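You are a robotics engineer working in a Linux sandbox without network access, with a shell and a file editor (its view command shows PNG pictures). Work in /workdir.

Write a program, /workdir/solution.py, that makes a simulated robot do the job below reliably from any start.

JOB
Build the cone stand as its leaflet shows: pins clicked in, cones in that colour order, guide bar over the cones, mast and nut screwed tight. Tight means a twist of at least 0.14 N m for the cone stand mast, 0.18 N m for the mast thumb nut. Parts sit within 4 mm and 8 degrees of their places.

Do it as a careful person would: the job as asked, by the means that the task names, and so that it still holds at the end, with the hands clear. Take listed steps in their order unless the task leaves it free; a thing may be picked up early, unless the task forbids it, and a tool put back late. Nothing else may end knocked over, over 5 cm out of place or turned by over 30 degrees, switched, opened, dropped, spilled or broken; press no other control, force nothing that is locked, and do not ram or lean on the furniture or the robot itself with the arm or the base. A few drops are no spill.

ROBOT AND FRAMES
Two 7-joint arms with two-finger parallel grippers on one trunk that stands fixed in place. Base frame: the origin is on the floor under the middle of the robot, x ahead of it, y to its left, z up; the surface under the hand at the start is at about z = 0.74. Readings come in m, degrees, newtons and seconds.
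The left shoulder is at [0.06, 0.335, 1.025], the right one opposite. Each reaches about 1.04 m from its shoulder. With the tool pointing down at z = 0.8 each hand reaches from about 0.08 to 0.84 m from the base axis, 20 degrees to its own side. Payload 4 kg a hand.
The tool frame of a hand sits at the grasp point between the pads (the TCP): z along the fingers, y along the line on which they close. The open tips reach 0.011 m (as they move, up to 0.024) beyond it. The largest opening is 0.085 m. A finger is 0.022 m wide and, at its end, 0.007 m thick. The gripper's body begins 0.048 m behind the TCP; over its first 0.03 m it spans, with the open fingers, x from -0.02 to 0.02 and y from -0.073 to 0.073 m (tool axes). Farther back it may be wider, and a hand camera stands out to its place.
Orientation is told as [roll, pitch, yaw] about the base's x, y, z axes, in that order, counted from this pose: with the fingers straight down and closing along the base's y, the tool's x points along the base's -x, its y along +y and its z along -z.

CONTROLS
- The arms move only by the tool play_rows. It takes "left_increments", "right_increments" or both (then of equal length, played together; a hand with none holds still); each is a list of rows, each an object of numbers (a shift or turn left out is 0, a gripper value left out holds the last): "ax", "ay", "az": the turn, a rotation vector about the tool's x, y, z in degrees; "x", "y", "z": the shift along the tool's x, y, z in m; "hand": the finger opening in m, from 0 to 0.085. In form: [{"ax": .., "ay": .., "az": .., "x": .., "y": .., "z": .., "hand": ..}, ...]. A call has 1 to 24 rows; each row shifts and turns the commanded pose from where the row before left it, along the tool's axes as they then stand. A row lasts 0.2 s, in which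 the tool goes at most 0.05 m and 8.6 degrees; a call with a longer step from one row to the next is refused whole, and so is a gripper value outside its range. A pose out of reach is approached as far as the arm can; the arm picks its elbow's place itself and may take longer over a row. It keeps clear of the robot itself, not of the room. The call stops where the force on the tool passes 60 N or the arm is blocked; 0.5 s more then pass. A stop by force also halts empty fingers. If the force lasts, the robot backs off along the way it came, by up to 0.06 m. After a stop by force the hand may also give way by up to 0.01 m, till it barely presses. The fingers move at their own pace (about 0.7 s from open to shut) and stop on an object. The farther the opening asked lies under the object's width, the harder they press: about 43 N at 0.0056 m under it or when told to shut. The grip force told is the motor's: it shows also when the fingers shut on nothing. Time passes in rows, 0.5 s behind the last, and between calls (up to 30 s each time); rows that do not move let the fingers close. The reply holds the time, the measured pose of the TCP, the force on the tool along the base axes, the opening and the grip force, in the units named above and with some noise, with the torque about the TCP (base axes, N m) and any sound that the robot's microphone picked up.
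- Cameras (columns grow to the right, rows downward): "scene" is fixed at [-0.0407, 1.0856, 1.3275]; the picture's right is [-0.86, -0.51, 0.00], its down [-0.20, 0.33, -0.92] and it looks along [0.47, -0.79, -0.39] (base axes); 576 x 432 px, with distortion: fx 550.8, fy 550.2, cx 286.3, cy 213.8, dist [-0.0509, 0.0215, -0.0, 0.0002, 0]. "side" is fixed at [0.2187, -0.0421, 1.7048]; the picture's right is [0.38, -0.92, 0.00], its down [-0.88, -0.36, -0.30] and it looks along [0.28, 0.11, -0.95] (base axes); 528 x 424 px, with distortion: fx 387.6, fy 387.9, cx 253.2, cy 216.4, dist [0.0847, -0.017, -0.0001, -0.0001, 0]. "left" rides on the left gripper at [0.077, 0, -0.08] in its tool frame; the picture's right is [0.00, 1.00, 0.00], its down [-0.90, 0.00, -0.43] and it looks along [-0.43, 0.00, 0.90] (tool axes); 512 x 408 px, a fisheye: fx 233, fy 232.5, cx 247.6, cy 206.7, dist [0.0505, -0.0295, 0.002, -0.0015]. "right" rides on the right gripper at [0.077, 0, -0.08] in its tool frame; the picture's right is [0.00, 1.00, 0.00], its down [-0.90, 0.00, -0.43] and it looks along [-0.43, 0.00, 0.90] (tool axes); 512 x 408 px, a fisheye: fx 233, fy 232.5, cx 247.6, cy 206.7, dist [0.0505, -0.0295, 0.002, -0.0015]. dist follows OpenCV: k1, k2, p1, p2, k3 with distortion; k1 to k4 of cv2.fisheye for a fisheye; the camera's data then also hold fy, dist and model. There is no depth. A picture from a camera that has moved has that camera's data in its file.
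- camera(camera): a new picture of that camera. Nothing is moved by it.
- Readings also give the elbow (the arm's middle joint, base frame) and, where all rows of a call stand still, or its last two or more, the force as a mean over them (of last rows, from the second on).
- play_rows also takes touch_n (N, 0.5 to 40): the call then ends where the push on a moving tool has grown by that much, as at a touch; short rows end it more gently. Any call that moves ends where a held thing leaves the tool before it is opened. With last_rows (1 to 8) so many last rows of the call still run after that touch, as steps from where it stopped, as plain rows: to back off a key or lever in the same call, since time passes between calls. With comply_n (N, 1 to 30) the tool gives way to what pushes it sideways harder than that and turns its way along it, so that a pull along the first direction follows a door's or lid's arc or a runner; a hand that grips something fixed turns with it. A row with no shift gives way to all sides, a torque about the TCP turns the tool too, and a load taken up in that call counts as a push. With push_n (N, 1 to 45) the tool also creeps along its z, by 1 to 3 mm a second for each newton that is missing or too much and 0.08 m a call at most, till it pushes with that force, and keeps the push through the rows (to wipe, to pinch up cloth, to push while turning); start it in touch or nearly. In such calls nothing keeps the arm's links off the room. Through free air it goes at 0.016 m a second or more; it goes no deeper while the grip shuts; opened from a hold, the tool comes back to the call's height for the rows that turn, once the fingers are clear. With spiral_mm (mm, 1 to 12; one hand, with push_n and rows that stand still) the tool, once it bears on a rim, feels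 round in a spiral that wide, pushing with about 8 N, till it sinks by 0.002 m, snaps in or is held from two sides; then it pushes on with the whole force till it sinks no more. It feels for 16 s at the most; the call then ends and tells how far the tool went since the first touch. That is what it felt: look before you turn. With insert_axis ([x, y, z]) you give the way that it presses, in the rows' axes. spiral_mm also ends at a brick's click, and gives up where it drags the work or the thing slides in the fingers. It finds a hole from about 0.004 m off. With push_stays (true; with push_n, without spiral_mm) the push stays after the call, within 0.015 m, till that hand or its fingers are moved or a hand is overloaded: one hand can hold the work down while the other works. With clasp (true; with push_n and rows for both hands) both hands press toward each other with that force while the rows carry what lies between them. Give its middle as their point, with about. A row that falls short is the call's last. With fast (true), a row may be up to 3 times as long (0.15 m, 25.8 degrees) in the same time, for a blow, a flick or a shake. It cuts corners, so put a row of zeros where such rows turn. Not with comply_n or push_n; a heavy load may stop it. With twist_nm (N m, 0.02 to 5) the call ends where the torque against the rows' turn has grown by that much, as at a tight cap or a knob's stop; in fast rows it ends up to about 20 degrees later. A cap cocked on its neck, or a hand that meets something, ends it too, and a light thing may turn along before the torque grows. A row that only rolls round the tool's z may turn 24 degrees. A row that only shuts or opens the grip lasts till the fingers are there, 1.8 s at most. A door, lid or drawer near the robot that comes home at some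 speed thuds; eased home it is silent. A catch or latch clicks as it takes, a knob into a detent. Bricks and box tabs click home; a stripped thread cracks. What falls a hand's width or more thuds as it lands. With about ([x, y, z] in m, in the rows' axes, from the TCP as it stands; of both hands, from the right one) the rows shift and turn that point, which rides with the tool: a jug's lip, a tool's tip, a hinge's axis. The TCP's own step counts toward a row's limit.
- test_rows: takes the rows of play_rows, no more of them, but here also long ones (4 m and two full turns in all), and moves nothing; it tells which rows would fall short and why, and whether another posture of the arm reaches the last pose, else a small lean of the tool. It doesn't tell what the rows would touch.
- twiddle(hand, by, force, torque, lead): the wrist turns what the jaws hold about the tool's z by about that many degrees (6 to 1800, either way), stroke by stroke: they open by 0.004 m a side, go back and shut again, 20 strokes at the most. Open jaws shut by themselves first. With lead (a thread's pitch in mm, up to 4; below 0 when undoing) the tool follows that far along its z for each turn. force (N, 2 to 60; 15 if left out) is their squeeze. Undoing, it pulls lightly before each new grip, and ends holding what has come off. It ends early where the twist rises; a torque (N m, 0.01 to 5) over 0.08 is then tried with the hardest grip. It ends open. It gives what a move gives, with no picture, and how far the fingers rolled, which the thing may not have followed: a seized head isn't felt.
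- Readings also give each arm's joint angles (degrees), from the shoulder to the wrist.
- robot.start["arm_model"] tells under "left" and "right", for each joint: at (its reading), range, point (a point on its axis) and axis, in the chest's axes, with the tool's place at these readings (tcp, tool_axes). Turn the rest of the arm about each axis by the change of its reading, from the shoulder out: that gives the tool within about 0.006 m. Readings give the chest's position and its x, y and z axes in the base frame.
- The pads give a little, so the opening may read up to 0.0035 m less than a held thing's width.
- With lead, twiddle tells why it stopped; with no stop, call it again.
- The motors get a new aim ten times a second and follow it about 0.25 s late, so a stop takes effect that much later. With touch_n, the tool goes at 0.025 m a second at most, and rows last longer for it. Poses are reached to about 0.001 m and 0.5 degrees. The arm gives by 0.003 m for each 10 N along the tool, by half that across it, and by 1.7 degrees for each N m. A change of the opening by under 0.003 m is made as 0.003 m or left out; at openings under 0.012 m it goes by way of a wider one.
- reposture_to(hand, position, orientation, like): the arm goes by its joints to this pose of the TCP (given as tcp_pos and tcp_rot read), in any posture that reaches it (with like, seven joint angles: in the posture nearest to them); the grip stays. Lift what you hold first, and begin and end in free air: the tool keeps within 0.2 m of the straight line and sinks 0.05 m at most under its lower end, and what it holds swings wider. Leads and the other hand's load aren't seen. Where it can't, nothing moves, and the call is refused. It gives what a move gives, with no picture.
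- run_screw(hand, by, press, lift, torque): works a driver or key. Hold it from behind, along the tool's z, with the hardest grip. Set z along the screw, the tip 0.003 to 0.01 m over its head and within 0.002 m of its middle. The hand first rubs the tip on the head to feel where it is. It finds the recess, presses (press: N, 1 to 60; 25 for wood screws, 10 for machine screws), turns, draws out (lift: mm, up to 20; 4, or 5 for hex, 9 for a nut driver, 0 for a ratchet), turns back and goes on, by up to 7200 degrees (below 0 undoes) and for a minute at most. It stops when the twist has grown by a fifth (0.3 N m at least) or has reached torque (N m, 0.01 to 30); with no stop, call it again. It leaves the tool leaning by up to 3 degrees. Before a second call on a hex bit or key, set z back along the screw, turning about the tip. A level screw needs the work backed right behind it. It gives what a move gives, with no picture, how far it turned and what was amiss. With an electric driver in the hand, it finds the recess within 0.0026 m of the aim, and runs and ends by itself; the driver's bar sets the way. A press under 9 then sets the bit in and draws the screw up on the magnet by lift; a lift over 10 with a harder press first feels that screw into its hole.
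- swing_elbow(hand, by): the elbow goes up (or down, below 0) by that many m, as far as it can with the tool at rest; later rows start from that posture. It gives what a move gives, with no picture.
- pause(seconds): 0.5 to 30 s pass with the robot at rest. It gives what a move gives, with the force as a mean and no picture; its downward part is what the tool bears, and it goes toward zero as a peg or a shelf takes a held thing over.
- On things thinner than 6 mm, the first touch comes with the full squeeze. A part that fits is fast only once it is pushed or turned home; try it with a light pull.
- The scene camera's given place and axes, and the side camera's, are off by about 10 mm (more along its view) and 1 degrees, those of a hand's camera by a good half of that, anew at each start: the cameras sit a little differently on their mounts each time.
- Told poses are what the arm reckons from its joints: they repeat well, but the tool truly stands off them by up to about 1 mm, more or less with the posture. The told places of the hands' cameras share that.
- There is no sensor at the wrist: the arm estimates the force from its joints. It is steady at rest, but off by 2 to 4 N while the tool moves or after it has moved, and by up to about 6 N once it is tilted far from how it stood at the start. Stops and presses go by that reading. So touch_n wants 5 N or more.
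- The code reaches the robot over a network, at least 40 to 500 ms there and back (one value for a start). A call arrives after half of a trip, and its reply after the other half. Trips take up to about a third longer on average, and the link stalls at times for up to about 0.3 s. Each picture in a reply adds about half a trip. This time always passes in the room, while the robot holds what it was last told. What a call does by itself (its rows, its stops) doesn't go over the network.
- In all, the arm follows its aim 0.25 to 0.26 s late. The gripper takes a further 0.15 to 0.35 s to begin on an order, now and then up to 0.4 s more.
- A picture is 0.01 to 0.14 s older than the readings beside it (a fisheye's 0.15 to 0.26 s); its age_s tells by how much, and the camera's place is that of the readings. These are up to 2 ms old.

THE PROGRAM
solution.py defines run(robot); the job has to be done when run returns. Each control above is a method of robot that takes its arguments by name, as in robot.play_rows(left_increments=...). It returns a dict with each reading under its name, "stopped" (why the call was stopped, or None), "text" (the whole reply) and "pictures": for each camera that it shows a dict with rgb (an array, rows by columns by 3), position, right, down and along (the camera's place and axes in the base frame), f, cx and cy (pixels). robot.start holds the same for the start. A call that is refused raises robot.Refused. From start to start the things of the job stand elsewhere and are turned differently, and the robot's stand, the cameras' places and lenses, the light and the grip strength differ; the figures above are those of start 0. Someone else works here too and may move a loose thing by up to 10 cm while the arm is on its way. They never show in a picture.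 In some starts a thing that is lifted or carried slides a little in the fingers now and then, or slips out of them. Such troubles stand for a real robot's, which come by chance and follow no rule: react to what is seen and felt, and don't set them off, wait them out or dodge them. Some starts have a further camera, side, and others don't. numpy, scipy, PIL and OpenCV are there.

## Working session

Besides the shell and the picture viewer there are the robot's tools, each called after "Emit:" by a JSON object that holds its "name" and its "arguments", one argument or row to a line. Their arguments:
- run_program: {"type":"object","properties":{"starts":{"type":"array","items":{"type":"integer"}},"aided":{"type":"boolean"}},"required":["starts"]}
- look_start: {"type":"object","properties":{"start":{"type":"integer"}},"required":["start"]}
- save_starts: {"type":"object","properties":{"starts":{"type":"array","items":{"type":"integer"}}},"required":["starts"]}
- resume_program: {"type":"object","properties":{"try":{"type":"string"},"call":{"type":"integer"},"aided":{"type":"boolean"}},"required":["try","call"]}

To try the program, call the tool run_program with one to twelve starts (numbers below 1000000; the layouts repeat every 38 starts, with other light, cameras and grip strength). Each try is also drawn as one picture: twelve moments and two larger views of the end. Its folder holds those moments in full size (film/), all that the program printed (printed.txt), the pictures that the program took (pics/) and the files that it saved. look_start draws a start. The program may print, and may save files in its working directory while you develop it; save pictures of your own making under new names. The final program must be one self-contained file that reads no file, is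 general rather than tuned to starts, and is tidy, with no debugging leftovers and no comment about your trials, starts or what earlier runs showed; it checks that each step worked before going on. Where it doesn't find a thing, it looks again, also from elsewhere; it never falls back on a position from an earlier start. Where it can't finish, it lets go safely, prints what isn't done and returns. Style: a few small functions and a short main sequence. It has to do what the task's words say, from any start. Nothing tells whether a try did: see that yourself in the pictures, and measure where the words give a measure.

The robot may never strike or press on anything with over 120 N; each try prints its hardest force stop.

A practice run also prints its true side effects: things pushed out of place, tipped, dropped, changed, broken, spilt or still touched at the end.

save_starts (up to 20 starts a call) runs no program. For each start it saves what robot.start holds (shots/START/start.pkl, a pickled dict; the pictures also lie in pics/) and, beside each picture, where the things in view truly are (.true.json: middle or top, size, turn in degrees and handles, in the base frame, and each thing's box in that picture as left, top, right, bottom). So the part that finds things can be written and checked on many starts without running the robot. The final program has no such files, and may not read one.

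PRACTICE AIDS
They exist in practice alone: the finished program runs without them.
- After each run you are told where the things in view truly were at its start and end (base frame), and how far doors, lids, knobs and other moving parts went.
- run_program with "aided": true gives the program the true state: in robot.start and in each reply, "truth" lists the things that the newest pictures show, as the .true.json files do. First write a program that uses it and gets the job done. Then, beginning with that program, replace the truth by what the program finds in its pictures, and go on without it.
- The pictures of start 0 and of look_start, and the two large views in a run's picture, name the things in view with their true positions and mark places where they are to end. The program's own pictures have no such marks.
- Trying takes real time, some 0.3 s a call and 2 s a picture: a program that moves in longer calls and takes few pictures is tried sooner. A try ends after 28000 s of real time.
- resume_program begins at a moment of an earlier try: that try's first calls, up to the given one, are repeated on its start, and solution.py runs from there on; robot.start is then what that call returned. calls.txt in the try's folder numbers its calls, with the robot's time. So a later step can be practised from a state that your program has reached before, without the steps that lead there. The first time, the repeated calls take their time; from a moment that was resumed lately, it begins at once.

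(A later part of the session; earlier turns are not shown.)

Emit:
{"name": "run_program", "arguments": {
  "starts": [158,159,160,161,162,163,164,165,166,167,168,169],
  "aided": false
}}

```text
start 158: the program ran to its end; ended at 950 s after 594 calls; force stops 0; side effects: none; picture: runs/055_start158/film.png
truly, at the start (base frame, m): cone stand base middle [0.7, 0.129, 0.748], turned 56.0 degrees; cone holder middle [0.767, -0.238, 0.762], turned -2.0 degrees; hemming thread cone middle [0.492, -0.139, 0.789], turned 173.0 degrees; cone holder middle [0.762, -0.136, 0.762], turned 41.0 degrees; hemming thread cone middle [0.458, -0.31, 0.789], turned -11.0 degrees; cone holder middle [0.619, -0.15, 0.762], turned 105.0 degrees; hemming thread cone middle [0.47, 0.043, 0.789], turned 50.0 degrees; thread guide bar middle [0.474, 0.202, 0.746], turned 144.0 degrees; cone stand mast middle [0.749, -0.029, 0.869], turned -84.0 degrees; spool pin middle [0.605, -0.043, 0.796], turned -84.0 degrees; spool pin middle [0.65, -0.039, 0.796], turned -84.0 degrees; spool pin middle [0.695, -0.034, 0.796], turned -84.0 degrees; mast thumb nut middle [0.456, -0.059, 0.747], turned 21.0 degrees; pin block middle [0.68, -0.036, 0.753], turned -84.0 degrees
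truly, at the end (base frame, m): cone stand base middle [0.699, 0.129, 0.748], turned 56.0 degrees; cone holder middle [0.757, 0.175, 0.778], turned -12.0 degrees; hemming thread cone middle [0.678, 0.059, 0.81], turned 174.0 degrees; cone holder middle [0.718, 0.117, 0.778], turned 40.0 degrees; hemming thread cone middle [0.717, 0.118, 0.81], turned -11.0 degrees; cone holder middle [0.678, 0.059, 0.778], turned 105.0 degrees; hemming thread cone middle [0.756, 0.176, 0.81], turned 30.0 degrees; thread guide bar middle [0.693, 0.137, 0.952], turned 61.0 degrees; cone stand mast middle [0.668, 0.15, 0.859], turned -77.0 degrees; spool pin middle [0.679, 0.059, 0.786], turned -85.0 degrees; spool pin middle [0.718, 0.117, 0.786], turned -4.0 degrees; spool pin middle [0.757, 0.175, 0.786], turned -84.0 degrees; mast thumb nut middle [0.668, 0.15, 0.966], turned -2.0 degrees; square patch middle [0.545, 0.535, 0.753], turned -90.0 degrees; strip patch middle [0.575, 0.6, 0.753], turned -90.0 degrees; strip patch middle [0.59, 0.665, 0.753], turned -90.0 degrees

start 159: the program ran to its end; ended at 1182 s after 625 calls; force stops 0; side effects: none; picture: runs/055_start159/film.png
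truly, at the start (base frame, m): cone stand base middle [0.593, 0.172, 0.748], turned 5.0 degrees; cone holder middle [0.502, -0.23, 0.762], turned 7.0 degrees; hemming thread cone middle [0.373, -0.101, 0.789], turned 108.0 degrees; cone holder middle [0.811, -0.276, 0.762], turned 142.0 degrees; hemming thread cone middle [0.528, -0.13, 0.789], turned 118.0 degrees; cone holder middle [0.662, -0.127, 0.762], turned -84.0 degrees; hemming thread cone middle [0.674, -0.215, 0.789], turned -91.0 degrees; thread guide bar middle [0.375, 0.162, 0.746], turned 127.0 degrees; cone stand mast middle [0.653, -0.025, 0.869], turned -88.0 degrees; spool pin middle [0.508, -0.031, 0.796], turned -88.0 degrees; spool pin middle [0.553, -0.029, 0.796], turned -88.0 degrees; spool pin middle [0.598, -0.027, 0.796], turned -88.0 degrees; mast thumb nut middle [0.407, -0.173, 0.747], turned -171.0 degrees; pin block middle [0.583, -0.028, 0.753], turned -88.0 degrees; quilt block frame middle [0.595, 0.385, 0.749], turned -90.0 degrees
truly, at the end (base frame, m): cone stand base middle [0.593, 0.172, 0.748], turned 5.0 degrees; cone holder middle [0.525, 0.145, 0.778], turned 8.0 degrees; hemming thread cone middle [0.525, 0.145, 0.81], turned 107.0 degrees; cone holder middle [0.664, 0.156, 0.778], turned 152.0 degrees; hemming thread cone middle [0.593, 0.151, 0.81], turned 148.0 degrees; cone holder middle [0.594, 0.15, 0.778], turned -35.0 degrees; hemming thread cone middle [0.665, 0.157, 0.81], turned -92.0 degrees; thread guide bar middle [0.591, 0.181, 0.952], turned 4.0 degrees; cone stand mast middle [0.59, 0.21, 0.859], turned -104.0 degrees; spool pin middle [0.525, 0.144, 0.786], turned -98.0 degrees; spool pin middle [0.595, 0.15, 0.786], turned -76.0 degrees;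 spool pin middle [0.664, 0.156, 0.786], turned -88.0 degrees; mast thumb nut middle [0.59, 0.21, 0.966], turned 178.0 degrees; square patch middle [0.495, 0.535, 0.753], turned -90.0 degrees; strip patch middle [0.525, 0.6, 0.753], turned -90.0 degrees; strip patch middle [0.54, 0.665, 0.753], turned -90.0 degrees
Trying again because the pink has been moved.

start 160: the program ran to its end; ended at 1031 s after 629 calls; force stops 0; side effects: none; picture: runs/055_start160/film.png
truly, at the start (base frame, m): cone stand base middle [0.64, 0.302, 0.748], turned -91.0 degrees; cone holder middle [0.704, -0.085, 0.762], turned -80.0 degrees; hemming thread cone middle [0.431, 0.203, 0.789], turned -83.0 degrees; cone holder middle [0.443, 0.09, 0.762], turned 81.0 degrees; hemming thread cone middle [0.552, 0.009, 0.789], turned -160.0 degrees; cone holder middle [0.657, 0.001, 0.762], turned -67.0 degrees; hemming thread cone middle [0.437, -0.131, 0.789], turned -173.0 degrees; thread guide bar middle [0.462, 0.332, 0.746], turned -140.0 degrees; cone stand mast middle [0.685, 0.108, 0.869], turned -91.0 degrees; spool pin middle [0.54, 0.11, 0.796], turned -91.0 degrees; spool pin middle [0.585, 0.109, 0.796], turned -91.0 degrees; spool pin middle [0.63, 0.109, 0.796], turned -91.0 degrees; mast thumb nut middle [0.739, 0.169, 0.747], turned 178.0 degrees; quilt block frame middle [0.595, 0.535, 0.749], turned -90.0 degrees; square patch middle [0.495, 0.685, 0.753], turned -90.0 degrees; strip patch middle [0.645, 0.685, 0.753], turned -90.0 degrees
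truly, at the end (base frame, m): cone stand base middle [0.64, 0.302, 0.748], turned -91.0 degrees; cone holder middle [0.617, 0.233, 0.778], turned -30.0 degrees; hemming thread cone middle [0.622, 0.372, 0.81], turned -83.0 degrees; cone holder middle [0.62, 0.372, 0.778], turned 99.0 degrees; hemming thread cone middle [0.618, 0.302, 0.81], turned -159.0 degrees; cone holder middle [0.618, 0.302, 0.778], turned -57.0 degrees; hemming thread cone middle [0.618, 0.232, 0.81], turned -172.0 degrees; thread guide bar middle [0.65, 0.301, 0.952], turned -90.0 degrees; cone stand mast middle [0.678, 0.301, 0.859], turned -62.0 degrees; spool pin middle [0.62, 0.372, 0.786], turned -81.0 degrees; spool pin middle [0.618, 0.302, 0.786], turned -50.0 degrees; spool pin middle [0.617, 0.232, 0.786], turned -91.0 degrees; mast thumb nut middle [0.678, 0.301, 0.966], turned 166.0 degrees; quilt block frame middle [0.595, 0.535, 0.749], turned -90.0 degrees; square patch middle [0.495, 0.685, 0.753], turned -90.0 degrees; strip patch middle [0.525, 0.75, 0.753], turned -90.0 degrees
Trying again because the holder has been moved.

start 161: the program ran to its end; ended at 1470 s after 738 calls; force stops 0; side effects: cones teal on the floor; picture: runs/055_start161/film.png
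truly, at the start (base frame, m): cone stand base middle [0.593, 0.228, 0.748], turned -67.0 degrees; cone holder middle [0.52, -0.185, 0.762], turned -12.0 degrees; hemming thread cone middle [0.569, -0.091, 0.789], turned 93.0 degrees; cone holder middle [0.65, -0.043, 0.762], turned -41.0 degrees; hemming thread cone middle [0.705, -0.19, 0.789], turned -80.0 degrees; cone holder middle [0.617, -0.222, 0.762], turned 115.0 degrees; hemming thread cone middle [0.424, 0.005, 0.789], turned -1.0 degrees; thread guide bar middle [0.378, 0.206, 0.746], turned 101.0 degrees; cone stand mast middle [0.723, 0.062, 0.869], turned -89.0 degrees; spool pin middle [0.578, 0.06, 0.796], turned -89.0 degrees; spool pin middle [0.623, 0.06, 0.796], turned -89.0 degrees; spool pin middle [0.668, 0.061, 0.796], turned -89.0 degrees; mast thumb nut middle [0.41, -0.087, 0.747], turned -116.0 degrees; pin block middle [0.653, 0.061, 0.753], turned -89.0 degrees; quilt block frame middle [0.595, 0.485, 0.749], turned -90.0 degrees
truly, at the end (base frame, m): cone stand base middle [0.593, 0.228, 0.748], turned -67.0 degrees; cone holder middle [0.573, 0.22, 0.778], turned -13.0 degrees; hemming thread cone middle [0.546, 0.283, 0.81], turned 92.0 degrees; cone holder middle [0.545, 0.284, 0.778], turned -42.0 degrees; hemming thread cone middle [0.829, -1.073, 0.02], turned 55.0 degrees; cone holder middle [0.6, 0.155, 0.778], turned 122.0 degrees; hemming thread cone middle [0.424, 0.005, 0.789], turned -1.0 degrees; thread guide bar middle [0.378, 0.206, 0.746], turned 101.0 degrees; cone stand mast middle [0.627, 0.243, 0.859], turned -90.0 degrees; spool pin middle [0.545, 0.284, 0.786], turned -62.0 degrees; spool pin middle [0.573, 0.22, 0.786], turned -28.0 degrees; spool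 pin middle [0.6, 0.155, 0.786], turned -90.0 degrees; mast thumb nut middle [0.41, -0.087, 0.747], turned -116.0 degrees; square patch middle [0.495, 0.635, 0.753], turned -90.0 degrees; quilt block frame middle [0.595, 0.485, 0.749], turned -90.0 degrees; strip patch middle [0.525, 0.7, 0.753], turned -90.0 degrees
Trying again because the teal slipped out of the fingers.
Trying again because the teal is nowhere to be seen.
Trying again because the teal is nowhere to be seen.
Trying again because the teal is nowhere to be seen.
Trying again because the teal is nowhere to be seen.
Trying again because the teal is nowhere to be seen.
Stopped because the teal is nowhere to be seen. Not done: the teal cone, the pink cone, the guide bar, running the nut down, turning the bar over the cones, screwing the nut tight, the last look

start 162: the program ran to its end; ended at 933 s after 577 calls; force stops 0; side effects: none; picture: runs/055_start162/film.png
truly, at the start (base frame, m): cone stand base middle [0.645, 0.186, 0.748], turned -83.0 degrees; cone holder middle [0.419, -0.075, 0.762], turned 98.0 degrees; hemming thread cone middle [0.713, -0.229, 0.789], turned -49.0 degrees; cone holder middle [0.605, -0.2, 0.762], turned -57.0 degrees; hemming thread cone middle [0.538, -0.106, 0.789], turned -160.0 degrees; cone holder middle [0.692, -0.073, 0.762], turned -161.0 degrees; hemming thread cone middle [0.42, -0.251, 0.789], turned -8.0 degrees; thread guide bar middle [0.388, 0.248, 0.746], turned -25.0 degrees; cone stand mast middle [0.625, 0.008, 0.869], turned -90.0 degrees; spool pin middle [0.48, 0.009, 0.796], turned -90.0 degrees; spool pin middle [0.525, 0.009, 0.796], turned -90.0 degrees; spool pin middle [0.57, 0.009, 0.796], turned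 -90.0 degrees; mast thumb nut middle [0.536, 0.268, 0.747], turned 111.0 degrees; pin block middle [0.555, 0.009, 0.753], turned -90.0 degrees; quilt block frame middle [0.595, 0.435, 0.749], turned -90.0 degrees; cone stand leaflet middle [0.873, 0.063, 0.873], turned -91.0 degrees
truly, at the end (base frame, m): cone stand base middle [0.645, 0.186, 0.748], turned -83.0 degrees; cone holder middle [0.614, 0.253, 0.778], turned 98.0 degrees; hemming thread cone middle [0.614, 0.255, 0.81], turned -51.0 degrees; cone holder middle [0.632, 0.114, 0.778], turned -77.0 degrees; hemming thread cone middle [0.624, 0.184, 0.81], turned -160.0 degrees; cone holder middle [0.623, 0.183, 0.778], turned -161.0 degrees; hemming thread cone middle [0.633, 0.113, 0.81], turned -8.0 degrees; thread guide bar middle [0.654, 0.187, 0.952], turned -82.0 degrees; cone stand mast middle [0.683, 0.191, 0.859], turned -58.0 degrees; spool pin middle [0.614, 0.253, 0.786], turned -81.0 degrees; spool pin middle [0.623, 0.183, 0.786], turned -39.0 degrees; spool pin middle [0.632, 0.114, 0.786], turned -90.0 degrees; mast thumb nut middle [0.683, 0.191, 0.966], turned 90.0 degrees; square patch middle [0.495, 0.585, 0.753], turned -90.0 degrees; strip patch middle [0.525, 0.65, 0.753], turned -90.0 degrees; quilt block frame middle [0.595, 0.435, 0.749], turned -90.0 degrees

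start 163: the program ran to its end; ended at 5190 s after 2595 calls; force stops 0; side effects: none; picture: runs/055_start163/film.png
truly, at the start (base frame, m): cone stand base middle [0.729, 0.221, 0.748], turned -82.0 degrees; cone holder middle [0.442, 0.26, 0.762], turned 58.0 degrees; hemming thread cone middle [0.645, -0.045, 0.789], turned 69.0 degrees; cone holder middle [0.674, -0.186, 0.762], turned -5.0 degrees; hemming thread cone middle [0.898, -0.156, 0.789], turned 175.0 degrees; cone holder middle [0.439, 0.024, 0.762], turned -22.0 degrees; hemming thread cone middle [0.405, 0.104, 0.789], turned 93.0 degrees; thread guide bar middle [0.565, 0.26, 0.746], turned 87.0 degrees; cone stand mast middle [0.749, 0.05, 0.869], turned -87.0 degrees; spool pin middle [0.604, 0.041, 0.796], turned -87.0 degrees; spool pin middle [0.649, 0.044, 0.796], turned -87.0 degrees; spool pin middle [0.694, 0.047, 0.796], turned -87.0 degrees; mast thumb nut middle [0.739, -0.097, 0.747], turned 81.0 degrees; pin block middle [0.679, 0.046, 0.753], turned -87.0 degrees
truly, at the end (base frame, m): cone stand base middle [0.729, 0.221, 0.748], turned -82.0 degrees; cone holder middle [0.698, 0.287, 0.778], turned 58.0 degrees; hemming thread cone middle [0.645, -0.045, 0.789], turned 69.0 degrees; cone holder middle [0.674, -0.186, 0.762], turned -5.0 degrees; hemming thread cone middle [0.898, -0.156, 0.789], turned 175.0 degrees; cone holder middle [0.657, 0.135, 0.758], turned 74.0 degrees; hemming thread cone middle [0.405, 0.104, 0.789], turned 93.0 degrees; thread guide bar middle [0.565, 0.26, 0.746], turned 87.0 degrees; cone stand mast middle [0.767, 0.226, 0.859], turned -65.0 degrees; spool pin middle [0.698, 0.288, 0.786], turned -68.0 degrees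; spool pin middle [0.707, 0.218, 0.786], turned -27.0 degrees; spool pin middle [0.716, 0.149, 0.786], turned -68.0 degrees; mast thumb nut middle [0.739, -0.097, 0.747], turned 81.0 degrees; square patch middle [0.545, 0.635, 0.753], turned -90.0 degrees; quilt block frame middle [0.645, 0.485, 0.749], turned -90.0 degrees; strip patch middle [0.575, 0.7, 0.753], turned -90.0 degrees
Trying again because the holder slipped out of the fingers.
Trying again because the holder slipped out of the fingers.
Trying again because no hand can bring the holder.
Trying again because no hand can bring the holder.
Trying again because no hand can bring the holder.
Trying again because no hand can bring the holder.
Stopped because no hand can bring the holder. Not done: holder 2, holder 3, the orange cone, the teal cone, the pink cone, the guide bar, running the nut down, turning the bar over the cones, screwing the nut tight, the last look

start 164: the program ran to its end; ended at 1032 s after 587 calls; force stops 0; side effects: none; picture: runs/055_start164/film.png
truly, at the start (base frame, m): cone stand base middle [0.604, 0.266, 0.748], turned -59.0 degrees; cone holder middle [0.635, -0.168, 0.762], turned -75.0 degrees; hemming thread cone middle [0.401, 0.133, 0.789], turned -134.0 degrees; cone holder middle [0.432, -0.069, 0.762], turned 72.0 degrees; hemming thread cone middle [0.721, -0.105, 0.789], turned -32.0 degrees; cone holder middle [0.69, -0.012, 0.762], turned 166.0 degrees; hemming thread cone middle [0.544, -0.01, 0.789], turned 164.0 degrees; thread guide bar middle [0.401, 0.324, 0.746], turned -60.0 degrees; cone stand mast middle [0.703, 0.079, 0.869], turned -90.0 degrees; spool pin middle [0.558, 0.08, 0.796], turned -90.0 degrees;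 spool pin middle [0.603, 0.08, 0.796], turned -90.0 degrees; spool pin middle [0.648, 0.08, 0.796], turned -90.0 degrees; mast thumb nut middle [0.425, 0.062, 0.747], turned -57.0 degrees; pin block middle [0.633, 0.08, 0.753], turned -90.0 degrees; quilt block frame middle [0.595, 0.535, 0.749], turned -90.0 degrees
truly, at the end (base frame, m): cone stand base middle [0.605, 0.266, 0.748], turned -59.0 degrees; cone holder middle [0.622, 0.194, 0.778], turned -76.0 degrees; hemming thread cone middle [0.55, 0.314, 0.81], turned -133.0 degrees; cone holder middle [0.55, 0.314, 0.778], turned 72.0 degrees; hemming thread cone middle [0.587, 0.254, 0.81], turned -32.0 degrees; cone holder middle [0.586, 0.254, 0.778], turned -114.0 degrees; hemming thread cone middle [0.623, 0.194, 0.81], turned 164.0 degrees; thread guide bar middle [0.613, 0.27, 0.952], turned -58.0 degrees; cone stand mast middle [0.637, 0.285, 0.859], turned -89.0 degrees; spool pin middle [0.549, 0.314, 0.786], turned -51.0 degrees; spool pin middle [0.586, 0.254, 0.786], turned -19.0 degrees; spool pin middle [0.622, 0.195, 0.786], turned -89.0 degrees; mast thumb nut middle [0.637, 0.285, 0.966], turned -79.0 degrees; quilt block frame middle [0.595, 0.535, 0.749], turned -90.0 degrees; square patch middle [0.495, 0.685, 0.753], turned -90.0 degrees; strip patch middle [0.525, 0.75, 0.753], turned -90.0 degrees

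start 165: the program ran to its end; ended at 898 s after 567 calls; force stops 0; side effects: none; picture: runs/055_start165/film.png
truly, at the start (base frame, m): cone stand base middle [0.664, 0.244, 0.748], turned -71.0 degrees; cone holder middle [0.419, 0.162, 0.762], turned 26.0 degrees; hemming thread cone middle [0.312, 0.047, 0.789], turned 99.0 degrees; cone holder middle [0.447, 0.046, 0.762], turned 90.0 degrees; hemming thread cone middle [0.619, -0.133, 0.789], turned 61.0 degrees; cone holder middle [0.665, 0.0, 0.762], turned -115.0 degrees; hemming thread cone middle [0.531, -0.045, 0.789], turned -83.0 degrees; thread guide bar middle [0.433, 0.321, 0.746], turned -104.0 degrees; cone stand mast middle [0.697, 0.082, 0.869], turned -87.0 degrees; spool pin middle [0.552, 0.076, 0.796], turned -87.0 degrees; spool pin middle [0.597, 0.078, 0.796], turned -87.0 degrees; spool pin middle [0.642, 0.08, 0.796], turned -87.0 degrees; mast thumb nut middle [0.527, -0.169, 0.747], turned -127.0 degrees; pin block middle [0.627, 0.079, 0.753], turned -87.0 degrees; quilt block frame middle [0.595, 0.485, 0.749], turned -90.0 degrees
truly, at the end (base frame, m): cone stand base middle [0.665, 0.245, 0.748], turned -71.0 degrees; cone holder middle [0.621, 0.304, 0.778], turned 26.0 degrees; hemming thread cone middle [0.621, 0.304, 0.81], turned 99.0 degrees; cone holder middle [0.643, 0.238, 0.778], turned 130.0 degrees; hemming thread cone middle [0.644, 0.238, 0.81], turned 62.0 degrees; cone holder middle [0.667, 0.171, 0.778], turned -95.0 degrees; hemming thread cone middle [0.667, 0.171, 0.81], turned -83.0 degrees; thread guide bar middle [0.673, 0.249, 0.952], turned -73.0 degrees; cone stand mast middle [0.7, 0.257, 0.859], turned -57.0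 degrees; spool pin middle [0.621, 0.303, 0.786], turned -59.0 degrees; spool pin middle [0.643, 0.237, 0.786], turned -27.0 degrees; spool pin middle [0.666, 0.171, 0.786], turned -86.0 degrees; mast thumb nut middle [0.7, 0.257, 0.966], turned -140.0 degrees; square patch middle [0.495, 0.635, 0.753], turned -90.0 degrees; quilt block frame middle [0.595, 0.485, 0.749], turned -90.0 degrees; strip patch middle [0.525, 0.7, 0.753], turned -90.0 degrees

start 166: the program ran to its end; ended at 1434 s after 863 calls; force stops 0; side effects: none; picture: runs/055_start166/film.png
truly, at the start (base frame, m): cone stand base middle [0.727, 0.24, 0.748], turned -97.0 degrees; cone holder middle [0.478, -0.098, 0.762], turned -35.0 degrees; hemming thread cone middle [0.599, 0.314, 0.789], turned -151.0 degrees; cone holder middle [0.538, -0.191, 0.762], turned 67.0 degrees; hemming thread cone middle [0.629, -0.069, 0.789], turned 105.0 degrees; cone holder middle [0.721, -0.113, 0.762], turned 145.0 degrees; hemming thread cone middle [0.462, 0.074, 0.789], turned -51.0 degrees; thread guide bar middle [0.464, 0.297, 0.746], turned -66.0 degrees; cone stand mast middle [0.723, 0.022, 0.869], turned -91.0 degrees; spool pin middle [0.578, 0.025, 0.796], turned -91.0 degrees; spool pin middle [0.623, 0.024, 0.796], turned -91.0 degrees; spool pin middle [0.668, 0.023, 0.796], turned -91.0 degrees; mast thumb nut middle [0.722, 0.083, 0.747], turned 125.0 degrees; pin block middle [0.653, 0.024, 0.753], turned -91.0 degrees; quilt block frame middle [0.645, 0.485, 0.749], turned -90.0 degrees
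truly, at the end (base frame, m): cone stand base middle [0.728, 0.241, 0.748], turned -97.0 degrees; cone holder middle [0.714, 0.312, 0.778], turned -36.0 degrees; hemming thread cone middle [0.715, 0.313, 0.81], turned -150.0 degrees; cone holder middle [0.706, 0.243, 0.778], turned 77.0 degrees; hemming thread cone middle [0.705, 0.243, 0.81], turned 105.0 degrees; cone holder middle [0.697, 0.174, 0.778], turned 125.0 degrees; hemming thread cone middle [0.698, 0.174, 0.81], turned 153.0 degrees; thread guide bar middle [0.737, 0.239, 0.952], turned -97.0 degrees; cone stand mast middle [0.765, 0.236, 0.859], turned -61.0 degrees; spool pin middle [0.714, 0.313, 0.786], turned -91.0 degrees; spool pin middle [0.705, 0.243, 0.786], turned -60.0 degrees; spool pin middle [0.697, 0.174, 0.786], turned -91.0 degrees; mast thumb nut middle [0.765, 0.236, 0.966], turned 51.0 degrees; square patch middle [0.545, 0.635, 0.753], turned -90.0 degrees; quilt block frame middle [0.645, 0.485, 0.749], turned -90.0 degrees; strip patch middle [0.575, 0.7, 0.753], turned -90.0 degrees
Trying again because the pink slipped out of the fingers.

start 167: the program ran to its end; ended at 1109 s after 667 calls; force stops 0; side effects: none; picture: runs/055_start167/film.png
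truly, at the start (base frame, m): cone stand base middle [0.713, 0.127, 0.748], turned 126.0 degrees; cone holder middle [0.473, -0.075, 0.762], turned 79.0 degrees; hemming thread cone middle [0.59, -0.051, 0.789], turned 157.0 degrees; cone holder middle [0.477, 0.011, 0.762], turned 168.0 degrees; hemming thread cone middle [0.768, -0.207, 0.789], turned 3.0 degrees; cone holder middle [0.829, -0.279, 0.762], turned 93.0 degrees; hemming thread cone middle [0.535, -0.17, 0.789], turned -88.0 degrees; thread guide bar middle [0.499, 0.194, 0.746], turned -91.0 degrees; cone stand mast middle [0.814, -0.095, 0.869], turned -93.0 degrees; spool pin middle [0.669, -0.088, 0.796], turned -93.0 degrees; spool pin middle [0.714, -0.09, 0.796], turned -93.0 degrees; spool pin middle [0.759, -0.092, 0.796], turned -93.0 degrees; mast thumb nut middle [0.702, -0.235, 0.747], turned -130.0 degrees; quilt block frame middle [0.695, 0.385, 0.749], turned -90.0 degrees; pin block middle [0.744, -0.092, 0.753], turned -93.0 degrees; square patch middle [0.595, 0.535, 0.753], turned -90.0 degrees
truly, at the end (base frame, m): cone stand base middle [0.713, 0.127, 0.748], turned 126.0 degrees; cone holder middle [0.731, 0.14, 0.778], turned 99.0 degrees; hemming thread cone middle [0.772, 0.083, 0.81], turned 156.0 degrees; cone holder middle [0.772, 0.084, 0.778], turned -162.0 degrees; hemming thread cone middle [0.73, 0.141, 0.81], turned -17.0 degrees; cone holder middle [0.69, 0.197, 0.778], turned 53.0 degrees; hemming thread cone middle [0.69, 0.196, 0.81], turned -87.0 degrees; thread guide bar middle [0.705, 0.122, 0.952], turned 127.0 degrees; cone stand mast middle [0.682, 0.105, 0.859], turned -74.0 degrees; spool pin middle [0.772, 0.084, 0.786], turned -133.0 degrees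; spool pin middle [0.731, 0.14, 0.786], turned -153.0 degrees; spool pin middle [0.69, 0.197, 0.786], turned -113.0 degrees; mast thumb nut middle [0.682, 0.105, 0.966], turned -151.0 degrees; square patch middle [0.595, 0.535, 0.753], turned -90.0 degrees; strip patch middle [0.625, 0.6, 0.753], turned -90.0 degrees; strip patch middle [0.64, 0.665, 0.753], turned -90.0 degrees

start 168: the program ran to its end; ended at 978 s after 611 calls; force stops 0; side effects: none; picture: runs/055_start168/film.png
truly, at the start (base frame, m): cone stand base middle [0.59, 0.125, 0.748], turned -92.0 degrees; cone holder middle [0.486, -0.22, 0.762], turned -32.0 degrees; hemming thread cone middle [0.498, -0.334, 0.789], turned 128.0 degrees; cone holder middle [0.807, -0.28, 0.762], turned 98.0 degrees; hemming thread cone middle [0.608, -0.17, 0.789], turned -63.0 degrees; cone holder middle [0.708, -0.101, 0.762], turned 15.0 degrees; hemming thread cone middle [0.317, -0.017, 0.789], turned 95.0 degrees; thread guide bar middle [0.41, 0.165, 0.746], turned 112.0 degrees; cone stand mast middle [0.673, -0.022, 0.869], turned -88.0 degrees; spool pin middle [0.528, -0.026, 0.796], turned -88.0 degrees; spool pin middle [0.573, -0.025, 0.796], turned -88.0 degrees; spool pin middle [0.618, -0.023, 0.796], turned -88.0 degrees; mast thumb nut middle [0.522, -0.093, 0.747], turned -96.0 degrees; pin block middle [0.603, -0.024, 0.753], turned -88.0 degrees; quilt block frame middle [0.595, 0.385, 0.749], turned -90.0 degrees
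truly, at the end (base frame, m): cone stand base middle [0.591, 0.125, 0.748], turned -92.0 degrees; cone holder middle [0.571, 0.196, 0.778], turned -33.0 degrees; hemming thread cone middle [0.571, 0.195, 0.81], turned 113.0 degrees; cone holder middle [0.566, 0.056, 0.778], turned 124.0 degrees; hemming thread cone middle [0.57, 0.126, 0.81], turned -65.0 degrees; cone holder middle [0.569, 0.126, 0.778], turned 18.0 degrees; hemming thread cone middle [0.567, 0.056, 0.81], turned 95.0 degrees; thread guide bar middle [0.6, 0.125, 0.952], turned -92.0 degrees; cone stand mast middle [0.628, 0.124, 0.859], turned -77.0 degrees; spool pin middle [0.57, 0.196, 0.786], turned -82.0 degrees; spool pin middle [0.568, 0.126, 0.786], turned -48.0 degrees; spool pin middle [0.566, 0.056, 0.786], turned -89.0 degrees; mast thumb nut middle [0.628, 0.124, 0.966], turned -52.0 degrees; square patch middle [0.495, 0.535, 0.753], turned -90.0 degrees; strip patch middle [0.525, 0.6, 0.753], turned -90.0 degrees; strip patch middle [0.54, 0.665, 0.753], turned -90.0 degrees

start 169: the program ran to its end; ended at 1182 s after 697 calls; force stops 0; side effects: none; picture: runs/055_start169/film.png
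truly, at the start (base frame, m): cone stand base middle [0.715, 0.208, 0.748], turned -97.0 degrees; cone holder middle [0.458, 0.044, 0.762], turned -96.0 degrees; hemming thread cone middle [0.723, -0.124, 0.789], turned 104.0 degrees; cone holder middle [0.613, -0.052, 0.762], turned -154.0 degrees; hemming thread cone middle [0.618, -0.145, 0.789], turned 156.0 degrees; cone holder middle [0.724, -0.039, 0.762], turned -76.0 degrees; hemming thread cone middle [0.444, 0.148, 0.789], turned -18.0 degrees; thread guide bar middle [0.538, 0.286, 0.746], turned -19.0 degrees; cone stand mast middle [0.727, 0.039, 0.869], turned -88.0 degrees; spool pin middle [0.582, 0.035, 0.796], turned -88.0 degrees; spool pin middle [0.627, 0.036, 0.796], turned -88.0 degrees; spool pin middle [0.672, 0.038, 0.796], turned -88.0 degrees; mast thumb nut middle [0.549, 0.146, 0.747], turned -59.0 degrees; quilt block frame middle [0.645, 0.485, 0.749], turned -90.0 degrees; pin block middle [0.657, 0.037, 0.753], turned -88.0 degrees; square patch middle [0.545, 0.635, 0.753], turned -90.0 degrees
truly, at the end (base frame, m): cone stand base middle [0.715, 0.208, 0.748], turned -97.0 degrees; cone holder middle [0.702, 0.281, 0.778], turned -96.0 degrees; hemming thread cone middle [0.702, 0.281, 0.81], turned 104.0 degrees; cone holder middle [0.693, 0.211, 0.778], turned -154.0 degrees; hemming thread cone middle [0.693, 0.213, 0.81], turned 157.0 degrees; cone holder middle [0.685, 0.142, 0.778], turned -25.0 degrees; hemming thread cone middle [0.685, 0.142, 0.81], turned -13.0 degrees; thread guide bar middle [0.724, 0.208, 0.952], turned -98.0 degrees; cone stand mast middle [0.752, 0.204, 0.859], turned -58.0 degrees; spool pin middle [0.702, 0.281, 0.786], turned -88.0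 degrees; spool pin middle [0.693, 0.211, 0.786], turned -58.0 degrees; spool pin middle [0.684, 0.142, 0.786], turned -87.0 degrees; mast thumb nut middle [0.752, 0.204, 0.966], turned -116.0 degrees; square patch middle [0.545, 0.635, 0.753], turned -90.0 degrees; quilt block frame middle [0.645, 0.485, 0.749], turned -90.0 degrees; strip patch middle [0.575, 0.7, 0.753], turned -90.0 degrees
Trying again because the teal has been moved.
```

```bash
cd /workdir && ls && wc -l src/* solution.py && ls -d tries/055* 2>/dev/null || ls | head -50
```

```text
build.sh
dev
old
pics
py
runs
shots
solution.py
src
start0
tmp
truth.py
    37 src/10_head.py
   133 src/20_things.py
   168 src/30_hand.py
   294 src/40_eyes.py
    70 src/40_truth.py
   154 src/45_scene.py
   237 src/50_plan.py
   496 src/60_job.py
    36 src/90_dev.py
  1476 solution.py
  3101 total
build.sh
dev
old
pics
py
runs
shots
solution.py
src
start0
tmp
truth.py
```

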